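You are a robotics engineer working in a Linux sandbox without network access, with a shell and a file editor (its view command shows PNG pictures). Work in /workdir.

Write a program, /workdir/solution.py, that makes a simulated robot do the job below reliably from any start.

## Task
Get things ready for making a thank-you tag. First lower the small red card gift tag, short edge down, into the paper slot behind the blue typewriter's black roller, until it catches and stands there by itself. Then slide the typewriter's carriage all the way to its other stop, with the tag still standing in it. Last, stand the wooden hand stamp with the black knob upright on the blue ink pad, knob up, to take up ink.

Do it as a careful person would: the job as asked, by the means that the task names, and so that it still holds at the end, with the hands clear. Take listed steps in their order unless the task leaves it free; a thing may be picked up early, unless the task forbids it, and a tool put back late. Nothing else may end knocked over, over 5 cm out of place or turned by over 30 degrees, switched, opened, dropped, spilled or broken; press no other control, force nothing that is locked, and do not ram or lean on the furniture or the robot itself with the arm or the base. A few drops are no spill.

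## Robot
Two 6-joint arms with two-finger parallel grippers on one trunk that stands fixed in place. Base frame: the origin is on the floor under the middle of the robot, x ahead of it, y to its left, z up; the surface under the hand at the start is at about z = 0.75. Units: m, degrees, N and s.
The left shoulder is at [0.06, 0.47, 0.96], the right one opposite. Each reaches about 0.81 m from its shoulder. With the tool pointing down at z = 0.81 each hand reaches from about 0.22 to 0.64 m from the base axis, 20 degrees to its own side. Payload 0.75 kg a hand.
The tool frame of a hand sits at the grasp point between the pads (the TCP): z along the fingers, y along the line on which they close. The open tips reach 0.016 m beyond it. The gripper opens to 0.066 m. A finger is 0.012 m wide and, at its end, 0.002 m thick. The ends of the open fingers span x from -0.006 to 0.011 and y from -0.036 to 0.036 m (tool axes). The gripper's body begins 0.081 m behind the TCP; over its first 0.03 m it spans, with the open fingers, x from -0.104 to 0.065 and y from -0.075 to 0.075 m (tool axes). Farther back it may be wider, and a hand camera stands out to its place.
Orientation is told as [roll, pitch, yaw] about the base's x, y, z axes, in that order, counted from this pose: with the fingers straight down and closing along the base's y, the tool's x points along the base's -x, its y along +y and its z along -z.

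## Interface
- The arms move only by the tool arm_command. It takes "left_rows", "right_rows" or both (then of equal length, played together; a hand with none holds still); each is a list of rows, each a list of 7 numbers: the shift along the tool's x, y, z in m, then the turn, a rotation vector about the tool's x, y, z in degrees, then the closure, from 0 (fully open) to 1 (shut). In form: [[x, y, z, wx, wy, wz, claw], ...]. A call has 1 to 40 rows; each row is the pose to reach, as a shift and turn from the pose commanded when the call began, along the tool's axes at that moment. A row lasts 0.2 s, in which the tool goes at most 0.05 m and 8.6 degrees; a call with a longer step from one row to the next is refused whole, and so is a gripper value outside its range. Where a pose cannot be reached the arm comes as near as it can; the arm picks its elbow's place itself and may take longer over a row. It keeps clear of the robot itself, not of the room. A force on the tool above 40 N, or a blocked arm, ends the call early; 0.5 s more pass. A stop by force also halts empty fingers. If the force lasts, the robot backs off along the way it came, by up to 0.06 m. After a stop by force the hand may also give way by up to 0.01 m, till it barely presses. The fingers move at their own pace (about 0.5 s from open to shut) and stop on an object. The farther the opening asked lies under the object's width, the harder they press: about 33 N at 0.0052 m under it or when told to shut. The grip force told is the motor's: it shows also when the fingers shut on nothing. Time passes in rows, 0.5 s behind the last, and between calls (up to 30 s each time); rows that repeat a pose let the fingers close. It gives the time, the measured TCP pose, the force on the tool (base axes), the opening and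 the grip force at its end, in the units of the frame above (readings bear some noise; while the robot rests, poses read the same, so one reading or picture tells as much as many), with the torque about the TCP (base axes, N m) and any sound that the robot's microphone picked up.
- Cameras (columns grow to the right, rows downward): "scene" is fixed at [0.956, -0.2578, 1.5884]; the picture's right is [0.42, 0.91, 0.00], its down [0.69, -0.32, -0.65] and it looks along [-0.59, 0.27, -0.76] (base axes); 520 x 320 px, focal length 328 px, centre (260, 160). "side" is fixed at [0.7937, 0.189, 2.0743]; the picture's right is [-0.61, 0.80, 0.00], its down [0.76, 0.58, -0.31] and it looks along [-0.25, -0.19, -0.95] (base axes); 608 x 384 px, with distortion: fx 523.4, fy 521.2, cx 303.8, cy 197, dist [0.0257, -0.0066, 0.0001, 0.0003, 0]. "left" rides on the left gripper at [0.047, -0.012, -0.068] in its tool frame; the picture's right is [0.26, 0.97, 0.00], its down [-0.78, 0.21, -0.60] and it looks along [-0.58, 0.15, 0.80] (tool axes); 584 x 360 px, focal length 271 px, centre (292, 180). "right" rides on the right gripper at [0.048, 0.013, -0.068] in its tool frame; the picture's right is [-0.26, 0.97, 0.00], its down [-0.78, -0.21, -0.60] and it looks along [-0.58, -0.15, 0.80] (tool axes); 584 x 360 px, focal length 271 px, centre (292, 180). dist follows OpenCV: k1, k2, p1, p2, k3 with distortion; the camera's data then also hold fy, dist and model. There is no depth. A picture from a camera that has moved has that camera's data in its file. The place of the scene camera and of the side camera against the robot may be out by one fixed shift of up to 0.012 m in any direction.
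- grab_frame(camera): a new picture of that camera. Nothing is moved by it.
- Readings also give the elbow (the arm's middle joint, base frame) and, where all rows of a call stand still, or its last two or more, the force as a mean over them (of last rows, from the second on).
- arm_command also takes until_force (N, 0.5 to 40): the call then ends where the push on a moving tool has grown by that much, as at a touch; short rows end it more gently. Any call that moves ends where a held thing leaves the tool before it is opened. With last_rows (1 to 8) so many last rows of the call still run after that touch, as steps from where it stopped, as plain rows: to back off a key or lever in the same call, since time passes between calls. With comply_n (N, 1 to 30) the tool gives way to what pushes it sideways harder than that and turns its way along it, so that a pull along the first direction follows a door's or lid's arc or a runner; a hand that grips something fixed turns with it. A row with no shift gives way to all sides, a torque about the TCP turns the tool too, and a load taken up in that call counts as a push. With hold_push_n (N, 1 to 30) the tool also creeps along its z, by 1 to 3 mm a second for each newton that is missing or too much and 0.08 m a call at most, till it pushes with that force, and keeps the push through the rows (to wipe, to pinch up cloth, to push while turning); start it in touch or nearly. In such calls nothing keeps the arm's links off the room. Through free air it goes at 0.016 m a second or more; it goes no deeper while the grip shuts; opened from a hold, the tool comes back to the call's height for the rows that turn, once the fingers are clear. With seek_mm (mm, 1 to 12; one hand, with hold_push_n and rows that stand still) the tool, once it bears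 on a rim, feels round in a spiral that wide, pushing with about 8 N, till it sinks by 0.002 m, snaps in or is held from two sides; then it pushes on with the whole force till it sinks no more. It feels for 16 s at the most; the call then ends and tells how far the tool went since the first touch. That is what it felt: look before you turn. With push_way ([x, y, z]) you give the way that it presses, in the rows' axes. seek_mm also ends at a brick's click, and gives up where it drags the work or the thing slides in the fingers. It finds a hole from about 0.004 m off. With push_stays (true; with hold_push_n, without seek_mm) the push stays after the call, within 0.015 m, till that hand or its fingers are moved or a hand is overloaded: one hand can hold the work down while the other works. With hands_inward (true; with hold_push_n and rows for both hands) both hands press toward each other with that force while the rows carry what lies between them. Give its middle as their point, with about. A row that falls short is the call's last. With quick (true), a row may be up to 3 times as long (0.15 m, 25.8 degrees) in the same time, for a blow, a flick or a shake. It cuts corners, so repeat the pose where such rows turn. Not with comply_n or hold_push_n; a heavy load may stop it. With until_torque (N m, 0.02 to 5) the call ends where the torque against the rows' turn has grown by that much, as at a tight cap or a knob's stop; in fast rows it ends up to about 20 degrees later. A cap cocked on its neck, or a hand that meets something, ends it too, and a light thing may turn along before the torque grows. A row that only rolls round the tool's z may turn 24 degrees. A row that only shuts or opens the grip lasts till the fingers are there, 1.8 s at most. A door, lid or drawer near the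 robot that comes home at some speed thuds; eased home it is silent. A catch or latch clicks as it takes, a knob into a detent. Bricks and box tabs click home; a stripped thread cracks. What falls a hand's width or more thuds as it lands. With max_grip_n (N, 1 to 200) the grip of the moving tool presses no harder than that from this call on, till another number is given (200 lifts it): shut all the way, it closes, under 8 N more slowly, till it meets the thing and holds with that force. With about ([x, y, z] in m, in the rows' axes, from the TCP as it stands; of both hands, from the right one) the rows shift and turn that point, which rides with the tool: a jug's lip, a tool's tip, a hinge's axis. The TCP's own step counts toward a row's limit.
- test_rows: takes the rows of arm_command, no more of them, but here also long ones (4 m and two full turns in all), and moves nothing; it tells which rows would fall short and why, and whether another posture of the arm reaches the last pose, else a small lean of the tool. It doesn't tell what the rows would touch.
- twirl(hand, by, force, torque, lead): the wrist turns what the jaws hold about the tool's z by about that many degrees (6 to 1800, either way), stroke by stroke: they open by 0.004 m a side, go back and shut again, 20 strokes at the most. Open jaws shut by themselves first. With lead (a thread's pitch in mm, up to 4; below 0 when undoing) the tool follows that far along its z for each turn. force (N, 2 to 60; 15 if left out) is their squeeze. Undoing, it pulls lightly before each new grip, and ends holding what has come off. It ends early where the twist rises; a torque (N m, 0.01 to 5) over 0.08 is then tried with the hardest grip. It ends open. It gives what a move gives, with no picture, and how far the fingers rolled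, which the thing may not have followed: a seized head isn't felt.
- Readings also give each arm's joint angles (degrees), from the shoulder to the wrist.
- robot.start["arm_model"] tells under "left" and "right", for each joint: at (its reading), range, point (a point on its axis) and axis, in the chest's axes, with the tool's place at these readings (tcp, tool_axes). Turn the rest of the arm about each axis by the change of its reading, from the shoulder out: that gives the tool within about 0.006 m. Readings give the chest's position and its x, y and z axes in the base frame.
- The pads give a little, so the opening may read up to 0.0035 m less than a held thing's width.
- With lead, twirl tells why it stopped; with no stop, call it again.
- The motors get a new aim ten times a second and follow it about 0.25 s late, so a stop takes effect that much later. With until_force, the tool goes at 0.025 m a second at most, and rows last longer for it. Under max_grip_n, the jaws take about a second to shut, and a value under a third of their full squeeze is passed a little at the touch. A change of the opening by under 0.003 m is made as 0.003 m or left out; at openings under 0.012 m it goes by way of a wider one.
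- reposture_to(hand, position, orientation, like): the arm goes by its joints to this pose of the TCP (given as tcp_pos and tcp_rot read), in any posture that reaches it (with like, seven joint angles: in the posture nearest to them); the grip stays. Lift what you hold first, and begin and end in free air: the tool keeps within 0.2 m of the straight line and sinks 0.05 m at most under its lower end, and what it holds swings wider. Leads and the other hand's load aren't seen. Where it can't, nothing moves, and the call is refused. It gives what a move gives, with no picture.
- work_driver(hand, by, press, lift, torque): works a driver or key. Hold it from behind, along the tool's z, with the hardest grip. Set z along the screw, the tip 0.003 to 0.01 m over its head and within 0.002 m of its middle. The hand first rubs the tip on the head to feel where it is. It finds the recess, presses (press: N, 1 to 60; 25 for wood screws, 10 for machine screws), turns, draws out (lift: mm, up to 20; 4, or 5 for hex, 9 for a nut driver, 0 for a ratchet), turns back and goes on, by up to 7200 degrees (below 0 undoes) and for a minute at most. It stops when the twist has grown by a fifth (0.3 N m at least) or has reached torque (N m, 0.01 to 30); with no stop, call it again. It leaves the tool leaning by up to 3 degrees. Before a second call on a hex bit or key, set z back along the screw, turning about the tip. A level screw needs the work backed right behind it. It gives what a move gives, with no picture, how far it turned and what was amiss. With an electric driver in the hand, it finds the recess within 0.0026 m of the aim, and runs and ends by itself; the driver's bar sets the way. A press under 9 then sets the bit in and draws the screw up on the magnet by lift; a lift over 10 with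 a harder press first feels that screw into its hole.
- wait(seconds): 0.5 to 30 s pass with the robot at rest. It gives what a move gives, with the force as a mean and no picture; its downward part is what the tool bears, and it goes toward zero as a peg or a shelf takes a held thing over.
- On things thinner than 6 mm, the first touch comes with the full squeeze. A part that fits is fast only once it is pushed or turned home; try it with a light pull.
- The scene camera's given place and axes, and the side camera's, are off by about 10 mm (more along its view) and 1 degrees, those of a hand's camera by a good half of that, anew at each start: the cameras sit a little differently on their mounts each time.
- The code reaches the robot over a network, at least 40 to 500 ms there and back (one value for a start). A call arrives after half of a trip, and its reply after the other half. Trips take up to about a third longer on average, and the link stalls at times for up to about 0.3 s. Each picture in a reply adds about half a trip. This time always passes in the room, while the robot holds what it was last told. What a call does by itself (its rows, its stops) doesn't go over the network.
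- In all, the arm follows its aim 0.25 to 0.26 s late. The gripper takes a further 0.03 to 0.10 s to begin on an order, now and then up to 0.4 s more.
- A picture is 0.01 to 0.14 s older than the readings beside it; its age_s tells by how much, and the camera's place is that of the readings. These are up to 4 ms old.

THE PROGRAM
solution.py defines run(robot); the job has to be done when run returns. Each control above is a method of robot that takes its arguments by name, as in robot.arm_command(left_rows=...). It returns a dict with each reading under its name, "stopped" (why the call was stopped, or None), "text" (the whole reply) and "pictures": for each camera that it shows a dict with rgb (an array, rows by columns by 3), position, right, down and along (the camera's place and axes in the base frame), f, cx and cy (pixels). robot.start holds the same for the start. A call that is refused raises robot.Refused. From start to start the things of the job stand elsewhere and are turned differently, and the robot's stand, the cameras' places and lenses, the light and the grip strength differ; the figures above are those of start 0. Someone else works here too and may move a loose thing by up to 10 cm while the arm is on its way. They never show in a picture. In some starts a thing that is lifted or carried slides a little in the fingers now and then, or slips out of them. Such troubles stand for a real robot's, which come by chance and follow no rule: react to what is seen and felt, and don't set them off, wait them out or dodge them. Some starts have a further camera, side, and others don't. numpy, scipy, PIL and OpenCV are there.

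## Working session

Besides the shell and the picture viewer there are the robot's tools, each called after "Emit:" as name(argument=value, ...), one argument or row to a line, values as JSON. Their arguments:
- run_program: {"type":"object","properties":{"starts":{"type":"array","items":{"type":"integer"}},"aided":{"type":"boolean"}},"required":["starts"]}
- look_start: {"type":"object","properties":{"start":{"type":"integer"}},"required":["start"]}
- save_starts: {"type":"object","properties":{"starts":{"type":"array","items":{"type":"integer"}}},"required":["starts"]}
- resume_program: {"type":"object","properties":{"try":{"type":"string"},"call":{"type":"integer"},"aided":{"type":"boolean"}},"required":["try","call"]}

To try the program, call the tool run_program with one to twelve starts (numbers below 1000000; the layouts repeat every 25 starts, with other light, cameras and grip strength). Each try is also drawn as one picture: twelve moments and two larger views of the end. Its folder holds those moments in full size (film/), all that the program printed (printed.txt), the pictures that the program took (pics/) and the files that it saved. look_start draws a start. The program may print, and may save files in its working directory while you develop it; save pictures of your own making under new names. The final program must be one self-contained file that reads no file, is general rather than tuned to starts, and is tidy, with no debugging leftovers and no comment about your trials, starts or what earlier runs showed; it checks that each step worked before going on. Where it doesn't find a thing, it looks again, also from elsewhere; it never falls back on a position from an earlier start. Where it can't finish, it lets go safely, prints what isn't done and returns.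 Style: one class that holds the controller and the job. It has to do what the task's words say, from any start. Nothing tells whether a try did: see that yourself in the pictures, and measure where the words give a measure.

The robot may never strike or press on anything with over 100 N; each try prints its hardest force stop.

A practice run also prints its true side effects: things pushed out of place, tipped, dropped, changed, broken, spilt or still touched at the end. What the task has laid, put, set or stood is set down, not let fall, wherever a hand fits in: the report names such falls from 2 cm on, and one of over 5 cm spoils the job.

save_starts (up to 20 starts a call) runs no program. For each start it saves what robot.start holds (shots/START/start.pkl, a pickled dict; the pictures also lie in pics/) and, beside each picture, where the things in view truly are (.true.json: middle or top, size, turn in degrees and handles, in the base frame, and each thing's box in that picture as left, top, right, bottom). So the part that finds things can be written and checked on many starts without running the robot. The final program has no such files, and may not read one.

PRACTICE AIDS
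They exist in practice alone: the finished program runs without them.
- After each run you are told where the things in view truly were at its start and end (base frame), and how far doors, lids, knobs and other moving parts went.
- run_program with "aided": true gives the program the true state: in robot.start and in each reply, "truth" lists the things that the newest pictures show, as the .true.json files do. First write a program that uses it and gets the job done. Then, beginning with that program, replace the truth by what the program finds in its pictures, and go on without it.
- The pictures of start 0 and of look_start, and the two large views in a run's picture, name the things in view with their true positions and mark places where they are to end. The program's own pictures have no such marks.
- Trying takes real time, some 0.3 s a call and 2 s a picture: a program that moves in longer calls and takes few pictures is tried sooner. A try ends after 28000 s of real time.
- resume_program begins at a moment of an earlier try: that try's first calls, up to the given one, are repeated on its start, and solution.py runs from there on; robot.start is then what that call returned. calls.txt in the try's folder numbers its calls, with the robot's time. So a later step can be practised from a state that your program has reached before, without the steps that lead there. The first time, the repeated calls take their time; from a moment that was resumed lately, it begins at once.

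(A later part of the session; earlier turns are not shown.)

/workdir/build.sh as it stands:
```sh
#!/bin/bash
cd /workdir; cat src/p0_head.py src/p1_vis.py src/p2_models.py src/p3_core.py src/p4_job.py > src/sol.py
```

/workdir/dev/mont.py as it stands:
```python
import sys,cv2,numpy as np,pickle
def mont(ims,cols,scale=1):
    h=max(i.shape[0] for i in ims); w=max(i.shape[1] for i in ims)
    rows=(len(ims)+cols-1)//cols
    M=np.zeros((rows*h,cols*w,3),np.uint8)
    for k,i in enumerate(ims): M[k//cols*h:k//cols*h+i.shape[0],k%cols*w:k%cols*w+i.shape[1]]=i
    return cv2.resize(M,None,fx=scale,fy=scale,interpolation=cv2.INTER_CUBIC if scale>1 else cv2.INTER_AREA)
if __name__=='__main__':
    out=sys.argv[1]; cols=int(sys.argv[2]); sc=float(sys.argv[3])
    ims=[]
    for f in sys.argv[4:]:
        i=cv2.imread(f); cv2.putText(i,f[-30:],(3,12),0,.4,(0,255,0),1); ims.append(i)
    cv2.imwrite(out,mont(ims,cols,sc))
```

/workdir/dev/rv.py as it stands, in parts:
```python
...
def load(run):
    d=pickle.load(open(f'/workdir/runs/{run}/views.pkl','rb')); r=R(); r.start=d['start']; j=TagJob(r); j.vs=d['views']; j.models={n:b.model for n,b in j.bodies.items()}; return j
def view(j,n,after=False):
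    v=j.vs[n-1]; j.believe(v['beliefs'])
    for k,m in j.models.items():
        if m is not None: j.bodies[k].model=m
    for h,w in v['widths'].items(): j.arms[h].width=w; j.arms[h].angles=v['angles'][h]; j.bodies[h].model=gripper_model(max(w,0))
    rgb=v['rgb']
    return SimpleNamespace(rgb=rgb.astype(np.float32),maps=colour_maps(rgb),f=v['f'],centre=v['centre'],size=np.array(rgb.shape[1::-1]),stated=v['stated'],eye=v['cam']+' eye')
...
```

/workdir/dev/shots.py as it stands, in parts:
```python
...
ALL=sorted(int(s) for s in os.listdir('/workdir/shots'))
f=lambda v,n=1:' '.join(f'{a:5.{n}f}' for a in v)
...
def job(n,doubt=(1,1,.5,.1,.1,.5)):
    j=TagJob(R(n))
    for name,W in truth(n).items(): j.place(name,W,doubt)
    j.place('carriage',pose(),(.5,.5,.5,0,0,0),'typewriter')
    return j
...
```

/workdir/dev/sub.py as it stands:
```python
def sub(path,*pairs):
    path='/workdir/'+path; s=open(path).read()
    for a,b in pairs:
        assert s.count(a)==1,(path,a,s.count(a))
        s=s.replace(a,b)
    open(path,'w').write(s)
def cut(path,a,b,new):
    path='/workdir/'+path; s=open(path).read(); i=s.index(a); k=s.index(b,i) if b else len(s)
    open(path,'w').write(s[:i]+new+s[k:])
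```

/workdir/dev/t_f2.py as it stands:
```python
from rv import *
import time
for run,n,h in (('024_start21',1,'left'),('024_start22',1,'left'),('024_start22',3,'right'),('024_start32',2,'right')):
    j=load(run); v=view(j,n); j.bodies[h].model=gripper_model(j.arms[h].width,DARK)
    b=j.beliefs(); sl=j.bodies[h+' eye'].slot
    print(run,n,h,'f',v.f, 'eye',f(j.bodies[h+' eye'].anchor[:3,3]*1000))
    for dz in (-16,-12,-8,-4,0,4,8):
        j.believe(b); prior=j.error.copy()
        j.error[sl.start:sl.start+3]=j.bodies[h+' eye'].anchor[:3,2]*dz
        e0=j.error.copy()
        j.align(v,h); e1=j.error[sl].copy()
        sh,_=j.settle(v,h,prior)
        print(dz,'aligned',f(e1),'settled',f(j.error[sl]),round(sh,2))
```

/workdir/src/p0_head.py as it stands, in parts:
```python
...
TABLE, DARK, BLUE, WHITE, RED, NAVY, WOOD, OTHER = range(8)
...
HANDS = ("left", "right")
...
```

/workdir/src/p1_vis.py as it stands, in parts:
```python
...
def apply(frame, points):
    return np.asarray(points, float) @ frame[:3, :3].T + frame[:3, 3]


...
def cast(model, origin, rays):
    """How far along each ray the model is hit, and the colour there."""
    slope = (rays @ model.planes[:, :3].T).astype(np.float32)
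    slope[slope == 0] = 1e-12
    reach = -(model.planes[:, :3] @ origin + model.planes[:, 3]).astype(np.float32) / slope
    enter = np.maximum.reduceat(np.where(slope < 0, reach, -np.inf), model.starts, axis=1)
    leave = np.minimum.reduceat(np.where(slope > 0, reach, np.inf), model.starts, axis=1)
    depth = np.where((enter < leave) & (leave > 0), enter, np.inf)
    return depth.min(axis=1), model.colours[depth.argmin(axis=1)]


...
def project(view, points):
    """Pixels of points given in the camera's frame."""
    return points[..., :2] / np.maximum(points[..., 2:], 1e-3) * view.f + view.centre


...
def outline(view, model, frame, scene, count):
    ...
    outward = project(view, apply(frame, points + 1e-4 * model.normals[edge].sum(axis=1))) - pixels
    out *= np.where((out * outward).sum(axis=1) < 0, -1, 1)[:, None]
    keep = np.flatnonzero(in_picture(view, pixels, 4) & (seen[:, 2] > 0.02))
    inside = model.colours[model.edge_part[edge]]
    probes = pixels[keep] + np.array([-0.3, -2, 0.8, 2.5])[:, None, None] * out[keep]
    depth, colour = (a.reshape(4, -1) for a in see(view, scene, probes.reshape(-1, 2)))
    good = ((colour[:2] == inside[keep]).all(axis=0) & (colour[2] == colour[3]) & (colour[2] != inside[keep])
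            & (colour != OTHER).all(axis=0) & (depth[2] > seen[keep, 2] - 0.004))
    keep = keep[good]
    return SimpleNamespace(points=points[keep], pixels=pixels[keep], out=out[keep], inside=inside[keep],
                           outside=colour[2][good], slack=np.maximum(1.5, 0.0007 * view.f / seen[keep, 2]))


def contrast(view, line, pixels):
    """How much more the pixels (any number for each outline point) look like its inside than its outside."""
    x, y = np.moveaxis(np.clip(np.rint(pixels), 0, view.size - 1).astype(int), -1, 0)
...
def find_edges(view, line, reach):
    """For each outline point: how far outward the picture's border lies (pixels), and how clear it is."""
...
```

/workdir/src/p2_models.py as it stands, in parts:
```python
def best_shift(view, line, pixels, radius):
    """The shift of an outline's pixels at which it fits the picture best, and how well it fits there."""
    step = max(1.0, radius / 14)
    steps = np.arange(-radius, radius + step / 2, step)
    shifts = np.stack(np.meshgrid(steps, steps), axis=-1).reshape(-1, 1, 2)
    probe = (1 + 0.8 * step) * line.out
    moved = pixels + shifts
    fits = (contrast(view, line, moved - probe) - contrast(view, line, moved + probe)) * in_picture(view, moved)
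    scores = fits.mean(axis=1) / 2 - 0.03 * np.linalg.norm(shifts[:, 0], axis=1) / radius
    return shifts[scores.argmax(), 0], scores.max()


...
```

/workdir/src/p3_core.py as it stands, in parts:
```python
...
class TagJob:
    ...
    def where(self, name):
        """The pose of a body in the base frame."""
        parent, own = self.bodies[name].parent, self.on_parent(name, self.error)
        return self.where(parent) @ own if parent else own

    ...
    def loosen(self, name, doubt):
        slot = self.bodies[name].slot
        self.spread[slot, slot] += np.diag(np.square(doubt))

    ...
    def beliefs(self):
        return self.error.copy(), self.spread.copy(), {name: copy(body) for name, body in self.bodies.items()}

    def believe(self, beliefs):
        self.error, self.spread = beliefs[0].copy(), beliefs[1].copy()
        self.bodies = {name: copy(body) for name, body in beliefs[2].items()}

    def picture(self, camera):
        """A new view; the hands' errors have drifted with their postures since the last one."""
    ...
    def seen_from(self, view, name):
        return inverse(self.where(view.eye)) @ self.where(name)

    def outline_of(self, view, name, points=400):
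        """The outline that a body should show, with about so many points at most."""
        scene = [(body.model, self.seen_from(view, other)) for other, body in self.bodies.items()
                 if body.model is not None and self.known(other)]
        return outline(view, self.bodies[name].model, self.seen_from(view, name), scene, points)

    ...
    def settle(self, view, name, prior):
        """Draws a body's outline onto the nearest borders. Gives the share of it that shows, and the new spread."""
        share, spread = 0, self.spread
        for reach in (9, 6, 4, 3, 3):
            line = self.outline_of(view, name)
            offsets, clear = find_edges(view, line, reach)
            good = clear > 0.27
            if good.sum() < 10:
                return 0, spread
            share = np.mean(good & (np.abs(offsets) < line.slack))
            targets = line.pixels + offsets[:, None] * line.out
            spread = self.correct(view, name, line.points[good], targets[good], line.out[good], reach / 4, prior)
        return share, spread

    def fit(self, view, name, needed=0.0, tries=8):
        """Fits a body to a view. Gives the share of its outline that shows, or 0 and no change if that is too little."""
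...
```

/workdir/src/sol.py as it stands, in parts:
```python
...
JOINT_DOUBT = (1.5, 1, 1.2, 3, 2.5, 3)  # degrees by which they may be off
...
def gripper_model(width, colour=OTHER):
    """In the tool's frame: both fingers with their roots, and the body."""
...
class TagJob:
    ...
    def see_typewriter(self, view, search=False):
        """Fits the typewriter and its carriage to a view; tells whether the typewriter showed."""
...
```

```bash
cd /workdir/dev && python - <<'E'
from sub import *
sub('src/p1_vis.py',("(enter < leave) & (leave > 0)","(0 < enter) & (enter < leave)"))
E
../build.sh; python t_f2.py | awk 'NR%4==1'; cat > t_f3.py <<'E'
from shots import *
E=[];S=[]
for n in ALL:
    j=job(n); out=f'{n:3d}'
    for h in HANDS:
        v=j.picture(h); j.bodies[h].model=gripper_model(0.066,DARK)
        t=time.time(); sh=j.fit(v,h,0.6,20); e=j.error[j.bodies[v.eye].slot]
        out+=f' | {sh:.2f} {f(e)} {time.time()-t:.1f}s'; S.append(sh)
        if sh>.7: E.append(e)
    if min(S[-2:])<.8: print(out)
print(np.mean(E,0),np.std(E,0),np.abs(E).max(0)); print(np.percentile(S,[0,1,5,25,50]))
E
python t_f3.py
```

```text
024_start21 1 left f 270.6 eye  48.3 -13.1 -68.6
-4 aligned   2.8   0.6  -3.7   0.1   1.0   0.4 settled   4.9   1.3 -10.1   0.2   0.1  -0.5 0.98
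024_start22 1 left f 270.6 eye  47.9 -13.6 -68.4
-4 aligned   2.1  -2.2  -3.0   0.6  -0.8  -0.4 settled   4.9  -4.3  -9.9   0.2  -0.7  -0.3 0.94
024_start22 3 right f 270.6 eye  48.1  12.4 -67.1
-4 aligned   2.2   0.8  -3.2   0.1   0.2   3.0 settled   3.6   0.1 -13.1   0.1   0.0   0.5 0.86
024_start32 2 right f 270.6 eye  47.4  12.2 -67.0
-4 aligned   2.1   0.3  -3.1  -0.6   0.4   2.9 settled   2.8  -0.5 -13.0  -0.4   0.3  -0.1 0.85
[-2.16484078 -0.09420505 -1.3876858  -0.3815246  -0.04462358 -0.02849027] [4.20777045 3.54830365 5.57370914 0.38048301 0.48791372 0.4505137 ] [15.30170104 11.63952983 17.82852609  1.54152557  1.1561839   1.24123324]
[0.86318408 0.87551131 0.90371302 0.9435116  0.96639655]
```

```bash
cd /workdir && cat runs/024_start45/printed.txt; grep -n "PIC 2[5-9]" runs/024_start45/log.txt; awk '/PIC 25/,/PIC 36/' runs/024_start45/log.txt | cut -c1-210
```

```text
[insert_tag pic 28] Setback: the typewriter does not show where it was.
[insert_tag pic 31] Setback: the typewriter does not show where it was.
[insert_tag pic 34] Setback: the typewriter does not show where it was.
[insert_tag pic 37] Setback: the typewriter does not show where it was.
[insert_tag pic 40] Setback: the typewriter does not show where it was.
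[insert_tag pic 43] Setback: the typewriter does not show where it was.
Not done: standing the tag in the slot; sliding the carriage to its other stop; standing the stamp on the ink pad; making sure that the tag and the carriage have stayed.
113:PIC 25 right
118:PIC 26 left
122:PIC 27 right
132:PIC 28 right
138:PIC 29 scene
PIC 25 right
   fit  typewriter 0.87 492.8 -32.0 751.0 rot   0.1  -0.2  -1.4 | q  -2.5  -1.5   1.7   3.9   0.4  -1.1 | h   5.7   4.2   8.6   0.0   0.8  -0.4
   fit  carriage   1.00 travel -23.7 | q  -2.5  -1.6   1.8   3.9   0.4  -1.1 | h   5.6   4.5   8.3   0.0   0.7  -0.4
   refi tag        1.00  err   2.2  -0.4   3.9   0.5   0.0   1.7 | foot   0.7 -11.6 106.2 tilt  -0.0  -0.2   0.1 | q  -2.5  -1.6   1.8   3.9   0.4  -1.1 | h   5.6   4.5   8.3   0.0   0.7  -0.4
r glide   491   -83   926 | e   0.5   0.0  -0.1 0.4 | q    36    36    67    21    63   117 | lag -0.18  0.68 -0.75 -0.55  0.94  0.39 | F     2     2     5  t 160 
PIC 26 left
   fit  typewriter 0.86 492.4 -32.3 751.1 rot   0.1  -0.2  -1.4 | q  -2.4  -1.0   0.7   0.4   0.9  -5.0 | h  -1.1   1.0   5.0   0.1  -0.3   0.5
   fit  carriage   0.00 travel -23.6 | q  -2.4  -1.0   0.7   0.4   0.9  -5.0 | h  -1.1   1.0   5.0   0.1  -0.3   0.5
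   refi tag        0.89  err   2.8  -0.5   3.5   0.8   0.1   2.9 | foot  -0.9  -3.5  82.6 tilt  -0.4   0.8   0.2 | q  -2.3  -1.0   0.7   0.4   0.9  -5.0 | h  -1.1   0.9   5.0   0.1  -0.3   0.5
PIC 27 right
   fit  typewriter 0.81 492.5 -32.3 751.1 rot   0.1  -0.2  -1.4 | q  -2.5  -1.6   1.8   3.9   0.4  -1.1 | h   5.6   4.1   8.0   0.1   0.7  -0.4
   fit  carriage   1.00 travel -23.7 | q  -2.5  -1.4   1.6   3.9   0.4  -1.1 | h   5.3   3.4   8.7   0.1   0.8  -0.4
   refi tag        1.00  err   3.9  -0.5   3.1   0.6   0.3   2.1 | foot  -2.9  -3.6  82.6 tilt  -0.7   0.1  -0.0 | q  -2.5  -1.4   1.6   3.9   0.4  -1.1 | h   5.3   3.4   8.7   0.1   0.8  -0.4
r grip 0.03 0.0303 0.1 F     1     0     4 
r glide   490  -111   976 | e  -1.4  -0.6  -5.7 1.1 | q    34    31    66    21    70   117 | lag -0.01  2.73  0.65  0.00  0.09 -0.32 | F    -0     1    -8  t 176 
r glide   489  -111  1000 | e  -0.1  -0.1  -3.2 0.2 | q    34    31    61    20    75   120 | lag  0.00  2.57  1.12 -0.01 -0.52 -0.28 | F    -0    -0    -7  t 177 
l glide   432   141  1000 | e   0.0   0.1  -2.2 0.3 | q    36    16    84    22    63   -50 | lag -0.03  2.25  1.16  0.10 -0.44 -0.46 | F    -1     1    -8  t 178 
l swing   380   420  1000 | e   2.8  -2.5  -9.2 1.6 | q    12    -2   106     0    78    14 | lag  0.13  1.82 -0.23  0.37 -0.27 -0.72 | F    14    -4     2  t 180 
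r swing   379  -183  1009 | e   2.4   1.6 -17.0 2.0 | q    44    15    82    -3    78    -5 | lag -0.05  2.25  0.03 -0.03 -0.37  0.60 | F    13    12     2  t 182 
PIC 28 right
   fit  typewriter 0.00 493.7 -31.6 750.9 rot   0.1  -0.3  -1.4 | q  -2.5  -1.4   1.6   3.9   0.4  -1.1 | h   5.3   3.4   8.7   0.1   0.8  -0.4
TROUBLE Trouble('the typewriter does not show where it was') ['insert_tag', 'inspect', 'watch_typewriter']
REGROUP Trouble('the typewriter does not show where it was')
l swing   380   420  1000 | e   0.5  -0.4  -9.2 1.5 | q    12    -3   106    -0    78    14 | lag  0.08  1.41  0.24 -0.02 -0.23 -0.29 | F     8    -1    -1  t 189 
r swing   380  -420  1000 | e   1.2   1.3  -9.2 1.7 | q    11    -2   104    -4    78     9 | lag  0.14  1.70 -0.08  0.10  0.02 -0.26 | F    14     3     3  t 190 
PIC 29 scene
   fit  typewriter 0.80 493.7 -31.6 751.0 rot   0.1  -0.4  -1.4 | q  10.9  -2.7  -1.3  -0.1   1.5   1.1 | h 
   find typewriter 0.00 493.7 -31.6 751.0 rot   0.1  -0.4  -1.4 | q  10.9  -2.7  -1.3  -0.1   1.5   1.1 | h 
   fit  carriage   0.00 travel -23.7 | q  10.9  -2.7  -1.3  -0.1   1.5   1.1 | h 
   refi carriage   0.91 travel -0.3 | q   9.8  -2.1  -1.5  -0.1   1.4   1.1 | h 
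   refi pad        0.96 420.6 182.9 748.5 rot   0.1   0.1 -13.2 | q   9.5  -1.7  -1.2  -0.1   1.4   1.1 | h 
   refi stamp      0.91 401.4 352.8 749.1 rot   0.1  -0.1  -6.3 | q   9.6  -1.5  -1.2  -0.1   1.4   1.1 | h 
PIC 30 side
   fit  typewriter 0.99 493.7 -31.4 751.2 rot   0.1  -0.4  -1.4 | q   9.7  18.0   8.0  -0.5  -0.1   1.5 | h 
   fit  carriage   0.94 travel -0.4 | q  10.0  18.2   7.8  -0.5  -0.1   1.6 | h 
   refi pad        0.87 419.2 182.0 748.3 rot   0.1   0.1 -13.2 | q  10.5  18.4   7.9  -0.5  -0.1   1.6 | h 
   refi stamp      0.99 400.9 352.7 749.0 rot   0.1  -0.1  -5.9 | q  10.7  18.1   7.9  -0.5  -0.1   1.6 | h 
r swing   380  -160  1009 | e  -1.8  -3.3  -6.6 1.0 | q    46    16    79    -3    80    -4 | lag -0.16  0.09  1.09  0.01 -0.18  0.12 | F   -11   -11    -5  t 214 
PIC 31 right
   fit  typewriter 0.00 493.6 -31.5 751.3 rot   0.1  -0.4  -1.4 | q  -2.5  -1.4   1.6   3.8   0.4  -1.1 | h   5.2   3.6   8.6   0.1   0.8  -0.4
TROUBLE Trouble('the typewriter does not show where it was') ['insert_tag', 'inspect', 'watch_typewriter']
REGROUP Trouble('the typewriter does not show where it was')
l swing   380   420  1000 | e  -0.7  -0.3  -6.9 1.2 | q    12    -3   106    -0    78    14 | lag  0.12  0.95  0.31 -0.08 -0.04 -0.07 | F     4    -0     1  t 221 
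r swing   380  -420  1000 | e   0.7   1.7  -9.7 1.8 | q    11    -2   104    -4    78    10 | lag  0.37  1.74 -0.03 -0.14  0.06  0.18 | F    14     4     4  t 222 
PIC 32 scene
   fit  typewriter 0.84 493.6 -31.5 751.3 rot   0.1  -0.4  -1.4 | q  10.2  -1.6  -1.5  -0.1   1.4   1.1 | h 
   find typewriter 0.00 493.6 -31.5 751.3 rot   0.1  -0.4  -1.4 | q  10.2  -1.6  -1.5  -0.1   1.4   1.1 | h 
   fit  carriage   0.91 travel -0.3 | q   9.6  -1.3  -1.7  -0.1   1.4   1.1 | h 
   refi pad        0.97 419.9 182.9 748.2 rot   0.1   0.2 -13.2 | q   9.4  -1.1  -1.5  -0.1   1.4   1.1 | h 
   refi stamp      0.93 400.9 352.5 749.0 rot   0.1  -0.1  -6.0 | q   9.4  -1.0  -1.5  -0.1   1.3   1.1 | h 
PIC 33 side
   fit  typewriter 0.99 493.6 -31.5 751.4 rot   0.1  -0.4  -1.4 | q  11.2  19.1   8.4  -0.6  -0.1   1.5 | h 
   fit  carriage   0.93 travel -0.3 | q  11.3  19.2   8.3  -0.6  -0.1   1.5 | h 
   refi pad        0.86 419.0 181.8 748.1 rot   0.2   0.1 -13.3 | q  11.6  19.4   8.3  -0.6  -0.1   1.6 | h 
   refi stamp      0.98 400.6 352.4 749.0 rot   0.1  -0.1  -5.7 | q  11.7  19.0   8.3  -0.6  -0.1   1.6 | h 
r swing   380  -160  1009 | e  -0.9  -2.7  -5.8 0.8 | q    46    16    78    -3    80    -4 | lag -0.15  0.09  0.95 -0.06 -0.32  0.17 | F   -11   -12    -5  t 237 
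PIC 34 right
   fit  typewriter 0.00 493.5 -31.5 751.5 rot   0.1  -0.4  -1.4 | q  -2.5  -1.4   1.6   3.8   0.4  -1.1 | h   5.2   3.6   8.5   0.1   0.8  -0.4
TROUBLE Trouble('the typewriter does not show where it was') ['insert_tag', 'inspect', 'watch_typewriter']
REGROUP Trouble('the typewriter does not show where it was')
l swing   380   420  1000 | e  -0.9  -0.3  -6.5 1.0 | q    11    -3   106    -0    78    14 | lag  0.11  0.77  0.44 -0.05 -0.20 -0.08 | F     2    -1     0  t 243 
r swing   380  -420  1000 | e   1.5   2.1  -9.2 2.1 | q    11    -1   103    -4    79    10 | lag  0.32  2.06 -0.49  0.01  0.47  0.06 | F    14     3     3  t 245 
PIC 35 scene
   fit  typewriter 0.83 493.6 -31.5 751.5 rot   0.1  -0.4  -1.4 | q   9.8  -1.0  -1.8  -0.1   1.3   1.1 | h 
   find typewriter 0.00 493.6 -31.5 751.5 rot   0.1  -0.4  -1.4 | q   9.8  -1.0  -1.8  -0.1   1.3   1.1 | h 
   fit  carriage   0.91 travel -0.2 | q   9.5  -0.8  -1.9  -0.1   1.3   1.1 | h 
   refi pad        0.97 419.6 182.8 748.0 rot   0.2   0.2 -13.2 | q   9.3  -0.7  -1.7  -0.1   1.3   1.1 | h 
   refi stamp      0.90 400.8 352.2 748.9 rot   0.1  -0.1  -5.7 | q   9.4  -0.6  -1.8  -0.1   1.3   1.1 | h 
PIC 36 side
```

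```bash
cd /workdir && head -112 runs/024_start45/log.txt | cut -c1-190
```

```text
STEP survey
l swing   380   480  1000 | e   1.6  -1.8  -4.1 0.6 | q    -1     5    98    -0    93    -1 | lag  0.38  0.84 -0.17 -0.09 -0.08  0.46 | F     9    -0     4  t 2 
PIC 1 left
   fit  left       0.99 eye   5.0   6.3  -4.9  -0.6   0.4  -0.2 | q   0.0   0.0   0.0   0.0   0.0   0.0 | h   0.0   0.0   0.0   0.0   0.0   0.0
r swing   380  -480  1000 | e   1.5   1.1 -10.0 2.0 | q    -1     6    98    -0    93    -1 | lag  0.21  2.00 -0.23 -0.02  0.23  0.12 | F    16    -0     3  t 4 
PIC 2 right
   fit  right      0.87 eye  -8.6  -4.4   4.2  -0.6   0.3  -0.3 | q   0.0   0.0   0.0   0.0   0.0   0.0 | h   0.0   0.0   0.0   0.0   0.0   0.0
PIC 3 scene
   find typewriter 0.78 474.1 -48.0 750.2 rot   0.0  -0.1   0.4 | q   0.0  -0.0  -8.0   0.6   0.0  -0.0 | h 
   fit  carriage   0.90 travel 0.5 | q   0.0  -0.0  -3.7   0.1  -0.0   0.0 | h 
   find tag        0.98 530.2 -327.2 818.9 rot  -0.0  -0.0   0.6 | q   0.0  -0.0  -4.2   0.1   0.0  -0.0 | h 
   find pad        0.96 404.3 164.1 750.0 rot   0.0   0.1 -11.5 | q  -0.0  -0.0  -3.4   0.1   0.0   0.0 | h 
   find stamp      0.91 379.7 332.1 749.8 rot   0.1  -0.0  -6.1 | q  -0.0  -0.0  -3.5   0.1  -0.1   0.1 | h 
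PIC 4 side
   fit  typewriter 0.99 481.8 -48.5 749.9 rot   0.0  -0.1   0.3 | q   0.3   0.2   9.8  -0.7  -0.0  -0.1 | h 
   fit  carriage   0.95 travel 0.0 | q   1.7   2.1   8.7  -0.9  -0.1  -0.2 | h 
   refi tag        1.00 525.9 -328.5 818.3 rot  -0.0  -0.0   0.3 | q   3.2   1.3   8.5  -0.9  -0.3  -0.1 | h 
   refi pad        0.86 399.5 164.8 748.9 rot   0.0   0.1 -11.6 | q   2.8   0.7   9.0  -0.8  -0.3   0.0 | h 
   refi stamp      0.98 376.9 337.0 749.4 rot   0.0  -0.0  -4.6 | q   3.1  -0.2   8.9  -0.7  -0.4   0.1 | h 
l swing   379   155  1002 | e  -1.7   5.1  -7.1 1.6 | q    38    10    92    16    68   -56 | lag -0.31  0.19  0.92 -0.23  0.25  0.38 | F   -10     9    -3  t 24 
PIC 5 left
   fit  typewriter 0.99 484.3 -47.7 751.4 rot   0.1  -0.1   0.1 | q   0.3  -0.3   0.1  -0.2  -0.0  -1.0 | h   0.1  -0.2  -0.0  -0.1  -0.1   0.0
   fit  carriage   0.97 travel -0.2 | q   0.2  -0.2   0.1  -0.1  -0.1  -1.1 | h   0.1  -0.2  -0.1  -0.0  -0.1   0.0
l swing   304    71  1001 | e  -0.4   2.6  -6.9 1.1 | q    58    23    71     0    87    59 | lag -0.19  0.37  0.74  0.14 -0.04 -0.26 | F   -10    18    -7  t 28 
PIC 6 left
   fit  typewriter 0.98 485.4 -48.9 751.4 rot   0.1  -0.1   0.1 | q   0.0  -0.0  -0.2   0.3   0.0  -1.4 | h   0.1  -0.2   0.9  -0.1   0.2  -0.2
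   fit  carriage   0.95 travel -0.1 | q   0.2   0.0  -0.2   0.3  -0.1  -1.2 | h  -0.3   0.1   1.3   0.0   0.2  -0.2
l swing   380   420  1000 | e   1.1  -1.6  -9.1 1.8 | q     9    -3   107    -0    78    10 | lag  0.15  1.78 -0.19  0.16  0.18  0.17 | F    15    -4     3  t 31 
r swing   336  -121  1001 | e   0.3  -3.4  -6.0 1.0 | q    48    23    72     7    93    48 | lag -0.20  0.29  0.76 -0.29 -0.09 -0.31 | F   -12   -14    -5  t 33 
PIC 7 right
   fit  typewriter 0.80 494.8 -37.6 751.4 rot   0.0  -0.1   0.1 | q  -4.6  -1.1   0.9   3.0   3.1  -4.3 | h   0.3  -2.2   0.2  -0.5   0.2  -0.1
   find typewriter 0.00 494.8 -37.6 751.4 rot   0.0  -0.1   0.1 | q  -4.6  -1.1   0.9   3.0   3.1  -4.3 | h   0.3  -2.2   0.2  -0.5   0.2  -0.1
   fit  carriage   0.00 travel -0.1 | q  -4.6  -1.1   0.9   3.0   3.1  -4.3 | h   0.3  -2.2   0.2  -0.5   0.2  -0.1
   refi carriage   0.99 travel -45.3 | q  -4.8  -1.2   1.4   3.2   2.0  -4.8 | h   0.6  -2.7   1.0  -0.7  -0.1  -0.1
r swing   400  -234  1001 | e   0.2   0.2 -14.5 2.4 | q    32     8    96    15    67   -63 | lag  0.06  2.07 -0.11 -0.15  0.41  0.16 | F    14     9     3  t 53 
PIC 8 right
   fit  typewriter 0.86 495.3 -35.6 751.6 rot  -0.0   0.1  -0.1 | q  -3.6  -1.7   0.8   3.6   2.4  -3.1 | h  -6.8 -10.9   6.8  -0.0   0.2  -0.1
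   fit  carriage   0.00 travel -45.2 | q  -3.6  -1.7   0.8   3.6   2.4  -3.1 | h  -6.8 -10.9   6.8  -0.0   0.2  -0.1
   refi carriage   0.79 travel -22.9 | q  -3.7  -1.7   0.8   3.7   2.4  -3.2 | h  -6.7 -10.8   7.1   0.0   0.1  -0.1
r swing   380  -420  1000 | e   1.6   2.1  -9.7 1.7 | q    15    -2   106    -4    76    14 | lag  0.24  1.83 -0.14  0.13 -0.03 -0.26 | F    13     3    -0  t 65 
STEP insert_tag
r swing   450  -338  1000 | e  -4.8  -2.9  -5.9 1.4 | q    24     8    93    -4    74     6 | lag -0.18  0.07  0.95  0.07  0.36  0.14 | F   -11    -5    -3  t 66 
PIC 9 right
   fit  typewriter 0.00 495.5 -35.5 751.6 rot  -0.0   0.1  -0.1 | q  -3.7  -1.7   0.8   3.7   2.4  -3.2 | h  -6.7 -10.8   7.1   0.0   0.1  -0.1
   refi tag        1.00 532.1 -357.0 818.9 rot  -0.1   0.1  -0.7 | q  -3.4  -1.9   1.1   3.6   2.0  -2.7 | h  -6.8 -10.1   6.7  -0.1  -0.0  -0.1
r swing   422  -415   963 | e   0.1   1.4  -8.1 1.5 | q    -9    -2   152   125    56   -62 | lag  0.08  1.46 -0.17 -0.44  0.07  0.25 | F    11    -2    -8  t 75 
r grip 0.032 0.032 0.0 F    10    -3    -9 
r glide   422  -415   863 | e   4.4  -3.3   3.0 0.7 | q    -9    25   152   135    75   -85 | lag -0.01 -0.52  0.44 -0.08 -0.98  0.53 | F    -5     2     9  t 78 
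r glide   422  -415   863 | e  -0.1   1.8  -0.5 0.4 | q    -9    26   152   134    76   -86 | lag  0.02 -0.06 -0.36 -0.04 -0.57  0.32 | F     3     1     1  t 79 
PIC 10 right
   refi tag        1.00 531.3 -347.2 818.4 rot  -0.2  -0.1  -3.0 | q  -2.5  -2.1   1.9   3.8   0.8  -1.2 | h  -8.7  -8.1   3.9  -0.1   0.4   0.3
r glide   454  -383   829 | e   0.6  -1.0  -0.1 0.1 | q     3    37   144   150    80   -90 | lag -0.37 -0.16  0.54 -0.51 -0.80  0.33 | F    -4    -0    10  t 81 
PIC 11 right
   refi tag        1.00 532.0 -348.6 818.4 rot  -0.2  -0.2  -2.7 | q  -2.5  -1.7   1.4   3.8   0.9  -1.3 | h  -7.9  -9.2   3.9   0.1   0.3   0.3
r glide   490  -367   822 | e  -0.4  -0.3  -2.5 0.5 | q     7    39   137   153    75   -87 | lag -0.14  0.18  0.58 -0.01  0.31  0.05 | F    -6    -2     8  t 83 
r glide   490  -367   822 | e   1.7  -0.1   0.1 0.4 | q     6    38   137   153    74   -88 | lag -0.00  1.91  0.26 -0.19 -0.41  0.35 | F    -6     1   -10  t 83 
r glide   490  -367   822 | e   1.0   0.1  -0.3 0.2 | q     7    39   137   153    75   -88 | lag  0.00  0.32 -0.56 -0.14 -0.48  0.30 | F     6    -1     5  t 84 
PIC 12 right
   refi tag        1.00 531.9 -348.5 818.4 rot  -0.2  -0.1  -2.6 | q  -2.5  -1.7   1.5   3.8   0.9  -1.3 | h  -7.9  -8.9   3.8   0.1   0.3   0.3
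r grip 0 0.0008 33.0 F     3    -0     6 
r glide   491  -367   874 | e  -0.7  -0.7  -2.2 0.8 | q     7    27   140   152    67   -84 | lag  0.13  1.85 -0.34  0.12 -0.49 -0.01 | F     6     2   -13  t 88 
PIC 13 right
   refi tag        1.00  err   1.0   0.1  -0.0   0.0  -0.0  -0.5 | foot  92.6 -297.6 106.5 tilt  56.6  -2.7   2.0 | q  -2.5  -1.7   1.5   3.8   0.9  -1.3 | h  -7.9  -8.9   3.8   0.1   0.3   
r glide   490  -367  1040 | e  -3.6  -1.5   1.3 0.5 | q     6    -8   136   134    34   -57 | lag -0.19  1.18  1.34 -0.04  0.36  0.30 | F    -1    -1   -10  t 91 
l swing   439   148   971 | e  -3.0   5.1  -8.0 1.7 | q    36    17    90    23    57   -52 | lag -0.16  0.18  0.94 -0.53  0.28  0.62 | F   -12    10    -2  t 93 
PIC 14 left
   fit  typewriter 0.91 492.9 -29.6 751.3 rot   0.0   0.1  -1.0 | q  -2.7  -1.0   0.8   0.6   1.1  -5.0 | h   0.4   2.9   3.4   0.7  -0.3  -0.1
   fit  carriage   0.00 travel -23.1 | q  -2.7  -1.0   0.8   0.6   1.1  -5.0 | h   0.4   2.9   3.4   0.7  -0.3  -0.1
r swing   491  -157  1044 | e  -1.4  -0.9  -7.9 1.0 | q    29    29    58    23    80   117 | lag  0.02  0.31  0.83 -0.12 -0.07 -0.30 | F   -17    -7    -5  t 102 
PIC 15 right
   refi tag        1.00  err   1.4   0.1   0.1   0.0  -0.2  -0.9 | foot  -2.9 -84.8 195.0 tilt  -0.6  -1.0  -0.3 | q  -2.4  -1.8   1.6   3.8   0.9  -1.4 | h  -7.8  -9.2   3.5   0.1   0.3   0
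r glide   491  -112  1004 | e  -0.2   0.8  -0.2 0.5 | q    33    34    56    23    74   119 | lag -0.08  0.58  0.38 -0.25  0.70 -0.00 | F   -18   -13    -5  t 105 
PIC 16 left
   fit  typewriter 0.91 493.0 -29.6 751.3 rot   0.0   0.1  -1.0 | q  -2.7  -1.0   0.8   0.6   1.1  -5.0 | h   0.5   2.9   3.4   0.6  -0.1  -0.1
   fit  carriage   0.00 travel -23.1 | q  -2.7  -1.0   0.8   0.6   1.1  -5.0 | h   0.5   2.9   3.4   0.6  -0.1  -0.1
   refi tag        0.98  err  23.2   0.8  13.1  -0.7   0.1   0.6 | foot  14.0  -2.6 162.7 tilt   0.4   1.2  -0.6 | q  -2.6  -0.9   0.7   0.5   1.0  -5.0 | h  -0.0   2.5   3.7   0.5  -0.2   0
PIC 17 right
   fit  typewriter 0.78 492.3 -29.9 751.2 rot   0.1   0.0  -1.4 | q  -2.3  -1.7   1.8   4.0   0.3  -1.1 | h   1.1   2.2   6.9  -0.8   1.4  -0.1
   fit  carriage   1.00 travel -23.8 | q  -2.4  -1.6   1.7   4.0   0.4  -1.0 | h   2.1   4.7   6.3  -0.4   1.3  -0.1
   refi tag        1.00  err   2.5  -0.6   7.1   0.2  -0.3   0.3 | foot  15.9 -13.5 159.7 tilt   0.3   1.5  -0.6 | q  -2.3  -1.5   1.8   4.0   0.4  -1.0 | h   4.6   5.6   6.0  -0.3   0.7  -0
r glide   489  -110   989 | e   0.3  -1.3 -13.2 1.2 | q    33    31    66    22    69   117 | lag -0.22  2.48  0.21 -0.06  0.11  0.11 | F    21    13     1  t 118 
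PIC 18 left
   fit  typewriter 0.90 491.2 -30.8 751.2 rot   0.2  -0.0  -1.5 | q  -2.5  -1.1   0.8   0.5   1.1  -5.2 | h  -0.3   2.0   4.0   0.4  -0.2   0.2
   fit  carriage   0.00 travel -23.7 | q  -2.5  -1.1   0.8   0.5   1.1  -5.2 | h  -0.3   2.0   4.0   0.4  -0.2   0.2
   refi tag        0.94  err   2.7  -0.7   7.5   0.5  -0.2   1.6 | foot  -2.2 -29.7 129.1 tilt  -1.1   0.4   0.4 | q  -2.5  -1.1   0.8   0.5   1.1  -5.2 | h  -0.3   1.9   4.0   0.4  -0.2   0
PIC 19 right
   fit  typewriter 0.85 491.4 -31.4 751.1 rot   0.2  -0.1  -1.5 | q  -2.4  -1.6   1.8   4.0   0.4  -1.1 | h   5.2   4.8   5.1   0.0   0.6  -0.3
   fit  carriage   0.99 travel -23.7 | q  -2.5  -1.6   1.9   4.0   0.4  -1.2 | h   4.7   3.4   6.2  -0.0   0.8  -0.3
   refi tag        0.99  err   1.2  -0.4   7.0   0.3  -0.6   0.2 | foot  -4.1 -32.9 128.8 tilt  -0.9  -0.9  -0.1 | q  -2.5  -1.6   1.9   4.0   0.4  -1.3 | h   4.8   3.5   6.2   0.0   0.8  -0
r glide   490  -105   978 | e  -0.6  -1.1  -0.3 0.4 | q    34    31    66    22    68   117 | lag -0.11  0.21  0.94 -0.57  0.20  0.10 | F   -16   -11    -2  t 127 
PIC 20 left
   fit  typewriter 0.88 491.8 -32.4 751.2 rot   0.1  -0.2  -1.5 | q  -2.4  -1.0   0.6   0.4   1.0  -5.0 | h  -0.8   1.6   4.5   0.2  -0.2   0.4
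   fit  carriage   0.00 travel -23.7 | q  -2.4  -1.0   0.6   0.4   1.0  -5.0 | h  -0.8   1.6   4.5   0.2  -0.2   0.4
   refi tag        0.94  err   2.7  -0.4   7.5   0.6  -0.5   1.5 | foot  -0.7 -22.8 130.8 tilt   0.1   0.9   0.2 | q  -2.3  -0.9   0.6   0.4   1.0  -5.0 | h  -1.0   1.3   4.6   0.1  -0.2   0
PIC 21 right
   fit  typewriter 0.86 491.9 -32.6 751.1 rot   0.1  -0.2  -1.4 | q  -2.5  -1.6   1.9   4.0   0.4  -1.3 | h   5.4   4.2   7.4  -0.1   0.9  -0.3
   fit  carriage   0.99 travel -23.7 | q  -2.5  -1.7   1.9   4.0   0.4  -1.3 | h   5.3   4.6   7.4  -0.1   0.9  -0.3
   refi tag        1.00  err   1.4  -0.5   6.6   0.3  -0.4   0.9 | foot  -0.1 -24.2 130.5 tilt   0.1   0.5   0.0 | q  -2.6  -1.7   1.9   4.0   0.4  -1.3 | h   5.4   4.6   7.4  -0.1   0.9  -0
r glide   490  -100   965 | e   1.0  -0.5  -0.2 0.2 | q    34    32    66    22    67   117 | lag -0.26  0.52 -0.37 -0.04  0.48 -0.22 | F    -1    -1     4  t 136 
PIC 22 left
   fit  typewriter 0.88 492.0 -32.6 751.1 rot   0.2  -0.2  -1.4 | q  -2.3  -0.9   0.6   0.4   1.0  -5.0 | h  -0.8   1.5   4.7   0.1  -0.2   0.4
   fit  carriage   0.00 travel -23.7 | q  -2.3  -0.9   0.6   0.4   1.0  -5.0 | h  -0.8   1.5   4.7   0.1  -0.2   0.4
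   refi tag        0.95  err   1.8  -0.5   6.7   0.6  -0.3   1.8 | foot  -0.1 -18.4 117.9 tilt  -0.1   0.8   0.1 | q  -2.3  -0.9   0.6   0.4   1.0  -5.0 | h  -0.9   1.4   4.6   0.1  -0.2   0
PIC 23 right
   fit  typewriter 0.83 492.1 -32.5 751.0 rot   0.2  -0.2  -1.4 | q  -2.6  -1.6   1.9   4.0   0.4  -1.3 | h   4.7   4.1   7.0   0.1   0.7  -0.4
   fit  carriage   1.00 travel -23.8 | q  -2.5  -1.4   1.7   3.9   0.4  -1.1 | h   4.4   3.2   8.0   0.1   0.7  -0.5
   refi tag        1.00  err   1.5  -0.4   5.6   0.4  -0.3   2.1 | foot  -2.1 -19.8 117.3 tilt  -0.3   1.0  -0.3 | q  -2.5  -1.4   1.7   3.9   0.4  -1.1 | h   4.4   3.3   8.0   0.1   0.7  -0
r glide   491   -91   949 | e   0.2   0.4   0.8 0.3 | q    36    34    65    21    66   118 | lag -0.11  0.23  0.81 -0.02  0.12 -0.08 | F   -13   -11    -1  t 150 
PIC 24 left
   fit  typewriter 0.87 493.1 -31.6 750.9 rot   0.2  -0.3  -1.5 | q  -2.4  -0.9   0.6   0.3   1.0  -5.1 | h  -1.1   1.3   4.8   0.1  -0.3   0.5
   fit  carriage   0.00 travel -23.7 | q  -2.4  -0.9   0.6   0.3   1.0  -5.1 | h  -1.1   1.3   4.8   0.1  -0.3   0.5
   refi tag        0.93  err   3.8  -0.3   4.6   0.9  -0.1   3.2 | foot   0.3  -9.4 106.0 tilt  -0.0   1.1   0.3 | q  -2.4  -0.9   0.7   0.3   1.0  -5.0 | h  -1.3   0.8   5.0   0.1  -0.3   0
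```

```bash
cd /workdir && python dev/mont.py view/a.png 2 0.75 runs/024_start45/v07.jpg runs/024_start45/v08.jpg runs/024_start45/v14.jpg runs/024_start45/v28.jpg
```

```text
(no output)
```

View /workdir/view/a.png

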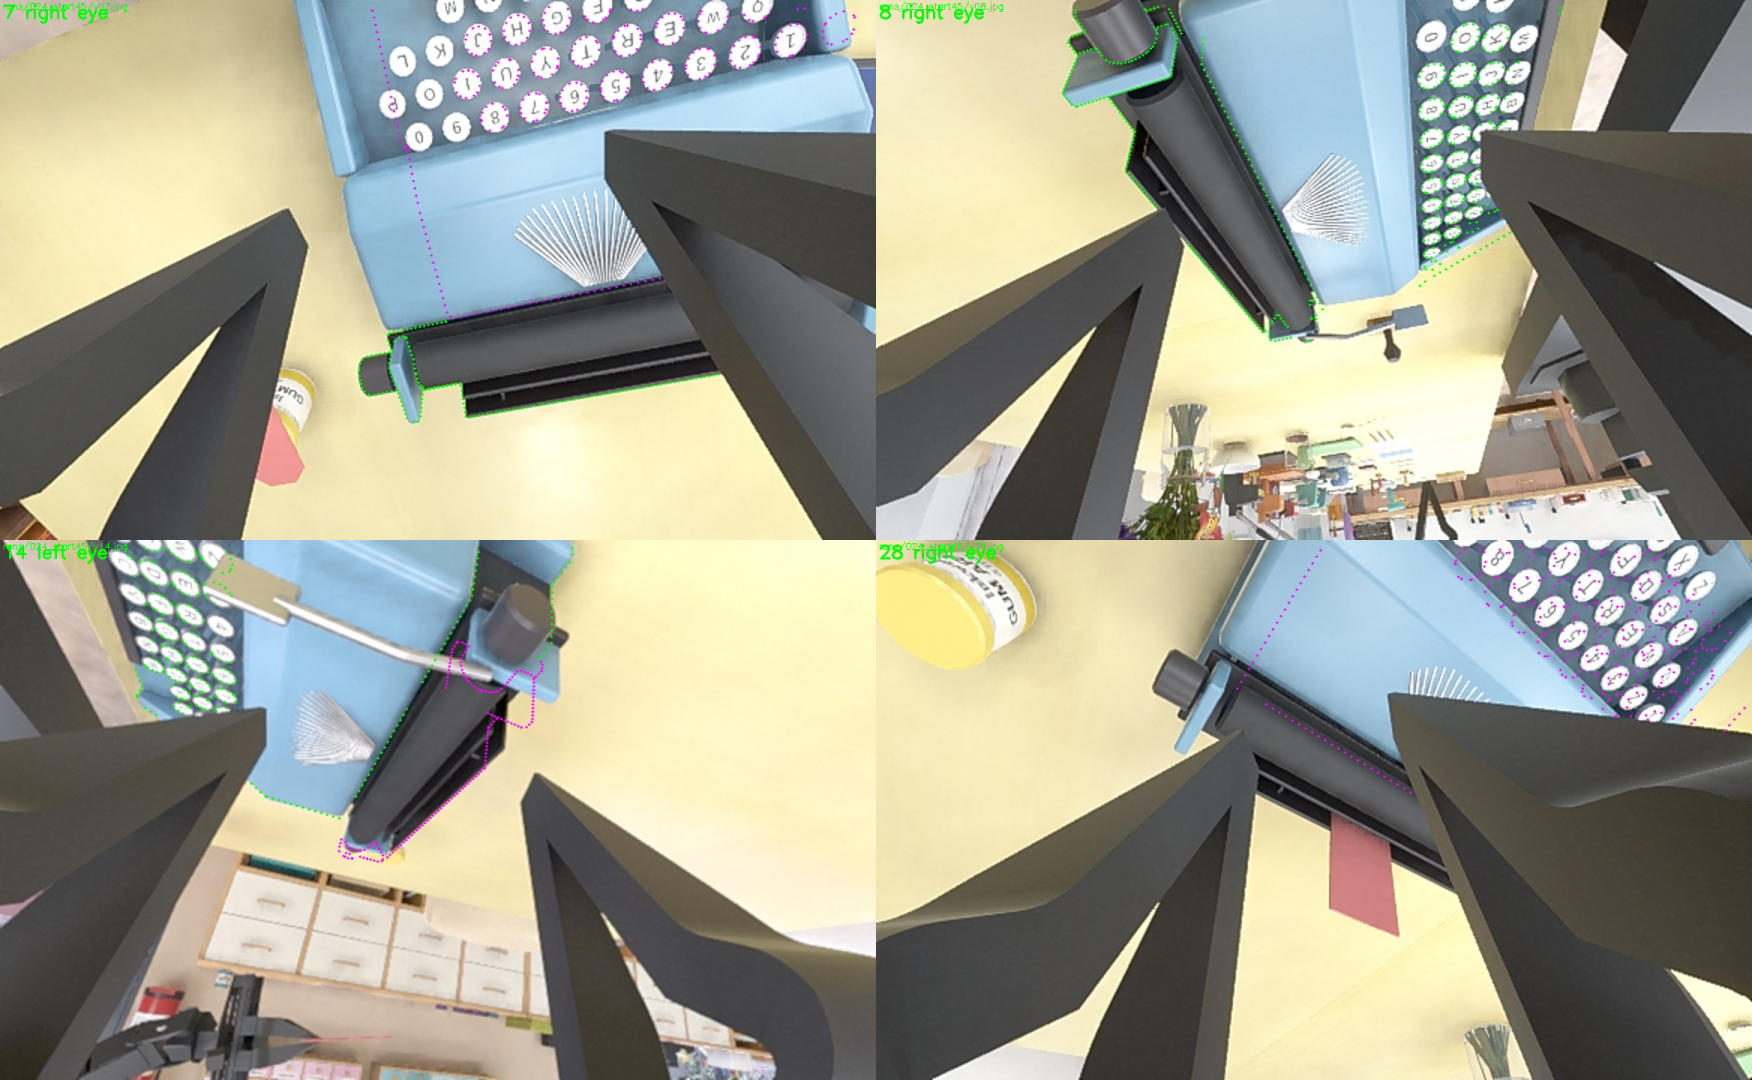

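```bash
cd /workdir/dev && cat > mkbench.py <<'E'
# hand views with a trustworthy typewriter pose, from recorded runs
from rv import *
import glob,os
out=[]
for p in sorted(glob.glob('/workdir/runs/0[12]*/views.pkl')):
    run=p.split('/')[-2]
    if run<'017' or run in('024_start45',): continue
    try: j=load(run)
    except Exception as e: print(run,e); continue
    k=0
    for n,r in enumerate(j.vs,1):
        if r['beliefs'][2]['typewriter'].anchor is None or r['beliefs'][2]['carriage'].anchor is None: continue
        if n>9 and n%4: continue
        v=view(j,n)
        if len(j.outline_of(v,'typewriter').points)<40: continue
        a=j.fit(v,'typewriter'); b=j.fit(v,'carriage')
        if a>.8 and b>.8: out.append((run,n,r['cam'],j.beliefs()[:2],a,b)); k+=1
    print(run,k,flush=True)
pickle.dump(out,open('bench.pkl','wb'))
E
time python mkbench.py | tr '\n' ' '
```

```text
017_start0 11 017_start20 10 017_start3 10 018_start0 10 018_start1 13 018_start20 8 018_start3 10 019_start10 11 019_start11 11 019_start12 11 019_start13 14 019_start2 11 019_start7 3 023_start1 12 023_start14 11 023_start15 11 023_start17 12 023_start20 15 023_start7 12 024_start18 13 024_start19 12 024_start21 5 024_start22 3 024_start23 12 024_start32 3 024_start42 13 
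real	6m14.413s
user	11m56.055s
sys	0m6.099s
```

```bash
cd /workdir/dev && cat > t_lock.py <<'E'
import os; os.environ['OMP_NUM_THREADS']=os.environ['OPENBLAS_NUM_THREADS']='1'
from rv import *
import time,itertools,multiprocessing as mp
cv2.setNumThreads(1)
B=pickle.load(open('bench.pkl','rb'))
REP=int(sys.argv[1]); SC=float(sys.argv[2]); NMAX=int(sys.argv[3])
def work(run):
    j=load(run); res=[]
    for r,n,cam,(e,sp),a,b in B:
        if r!=run or n>NMAX: continue
        v=view(j,n); j.error,j.spread=e.copy(),sp.copy(); pts=j.outline_of(v,'typewriter').points
        px=lambda:project(v,apply(j.seen_from(v,'typewriter'),pts))
        ref=px(); base=j.beliefs(); rng=np.random.default_rng(n)
        body,doubt=(cam+' arm',np.array(JOINT_DOUBT)) if cam in HANDS else (cam+' eye',np.array((12,12,12,1,1,1)))
        for k in range(REP):
            j.believe(base); j.loosen(body,doubt); j.error[j.bodies[body].slot]+=SC*doubt*rng.normal(size=6)
            d0=np.median(np.linalg.norm(px()-ref,axis=1)); t=time.time()
            ok=j.see_typewriter(v); d=np.median(np.linalg.norm(px()-ref,axis=1))
            res.append((run,n,cam,k,d0,d,ok,time.time()-t))
    return res
if __name__=='__main__':
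    R_=sum(mp.Pool(2).map(work,sorted({b[0] for b in B}),1),[])
    wrong=[r for r in R_ if r[6] and r[5]>2]; miss=[r for r in R_ if not r[6]]
    print(len(R_),'wrong',len(wrong),'miss',len(miss),'time',np.mean([r[7] for r in R_]))
    for r in wrong[:12]: print('W',r[:4],f(r[4:6]))
    for r in miss[:12]: print('M',r[:4],f(r[4:6]))
E
time python t_lock.py 3 1 9
```

```text
381 wrong 6 miss 6 time 1.294793204059751
W ('018_start1', 5, 'left', 2)  72.9  28.5
W ('019_start11', 7, 'right', 0)  24.2  27.3
W ('019_start2', 7, 'right', 0)  22.4  28.4
W ('019_start2', 7, 'right', 1)  21.1  57.8
W ('023_start1', 5, 'left', 2)  73.3  28.7
W ('023_start14', 7, 'right', 2)  34.5  27.4
M ('017_start3', 7, 'right', 1)  19.2  19.2
M ('018_start1', 9, 'right', 1)  42.2  42.2
M ('018_start3', 7, 'right', 1)  19.5  19.5
M ('023_start14', 5, 'left', 1)  36.0  36.0
M ('023_start14', 5, 'left', 2)  73.4  73.4
M ('023_start17', 7, 'left', 1)  21.4  21.4
real	4m18.378s
user	8m19.626s
sys	0m3.320s
```

```bash
cd /workdir/dev && python - <<'E'
from sub import *
sub('src/p1_vis.py',("""    keep = keep[good]
    return SimpleNamespace(points=points[keep], pixels=pixels[keep], out=out[keep], inside=inside[keep],
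                           outside=colour[2][good], slack=np.maximum(1.5, 0.0007 * view.f / seen[keep, 2]))
""","""    keep = keep[good]
    keys = inside[keep] == WHITE  # they count for less, since they would fit as well one key farther along
    weight = np.where(keys, min(1, (0.6 * (~keys).sum() + 5) / (keys.sum() + 1)), 1)
    return SimpleNamespace(points=points[keep], pixels=pixels[keep], out=out[keep], inside=inside[keep],
                           outside=colour[2][good], slack=np.maximum(1.5, 0.0007 * view.f / seen[keep, 2]),
                           weight=weight / max(weight.sum(), 1))
"""))
sub('src/p2_models.py',("fits.mean(axis=1) / 2","fits @ line.weight / 2"))
sub('src/p3_core.py',("share = np.mean(good & (np.abs(offsets) < line.slack))","share = line.weight @ (good & (np.abs(offsets) < line.slack))"))
E
../build.sh; cat > t_sh.py <<'E'
import os; os.environ['OMP_NUM_THREADS']=os.environ['OPENBLAS_NUM_THREADS']='1'
from rv import *
B=pickle.load(open('bench.pkl','rb')); S={}; last=None
for r,n,cam,(e,sp),a,b in B:
    if r!=last: j=load(r); last=r
    v=view(j,n); j.error,j.spread=e.copy(),sp.copy(); line=j.outline_of(v,'typewriter'); o,c=find_edges(v,line,3); g=(c>.27)&(abs(o)<line.slack); k=line.inside==WHITE
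    S.setdefault('hand' if cam in HANDS else cam,[]).append((line.weight@g,g[k].mean() if k.any() else 1,g[~k].mean(),k.mean()))
    if line.weight@g<.76: print(r,n,cam,f(S['hand' if cam in HANDS else cam][-1],2))
for c,s in S.items(): print(c,len(s)); print(np.percentile(s,[0,5,25,50],axis=0).round(2))
E
python t_sh.py; time python t_lock.py 3 1 9
```

```text
side 31
[[0.94 0.98 0.9  0.5 ]
 [0.96 0.98 0.94 0.55]
 [0.99 1.   0.98 0.59]
 [0.99 1.   0.99 0.63]]
hand 230
[[0.77 0.7  0.62 0.  ]
 [0.9  0.93 0.87 0.  ]
 [0.95 0.97 0.93 0.65]
 [0.97 1.   0.96 0.71]]
scene 6
[[0.88 0.74 0.94 0.34]
 [0.89 0.75 0.94 0.35]
 [0.92 0.81 0.96 0.38]
 [0.95 0.93 0.99 0.39]]
381 wrong 0 miss 4 time 0.8583278418213051
M ('018_start1', 5, 'left', 2)  72.9  72.9
M ('023_start1', 5, 'left', 2)  73.3  73.3
M ('023_start14', 5, 'left', 1)  36.0  36.0
M ('024_start23', 8, 'right', 0)  70.2  70.2
real	2m51.896s
user	5m34.962s
sys	0m2.618s
```

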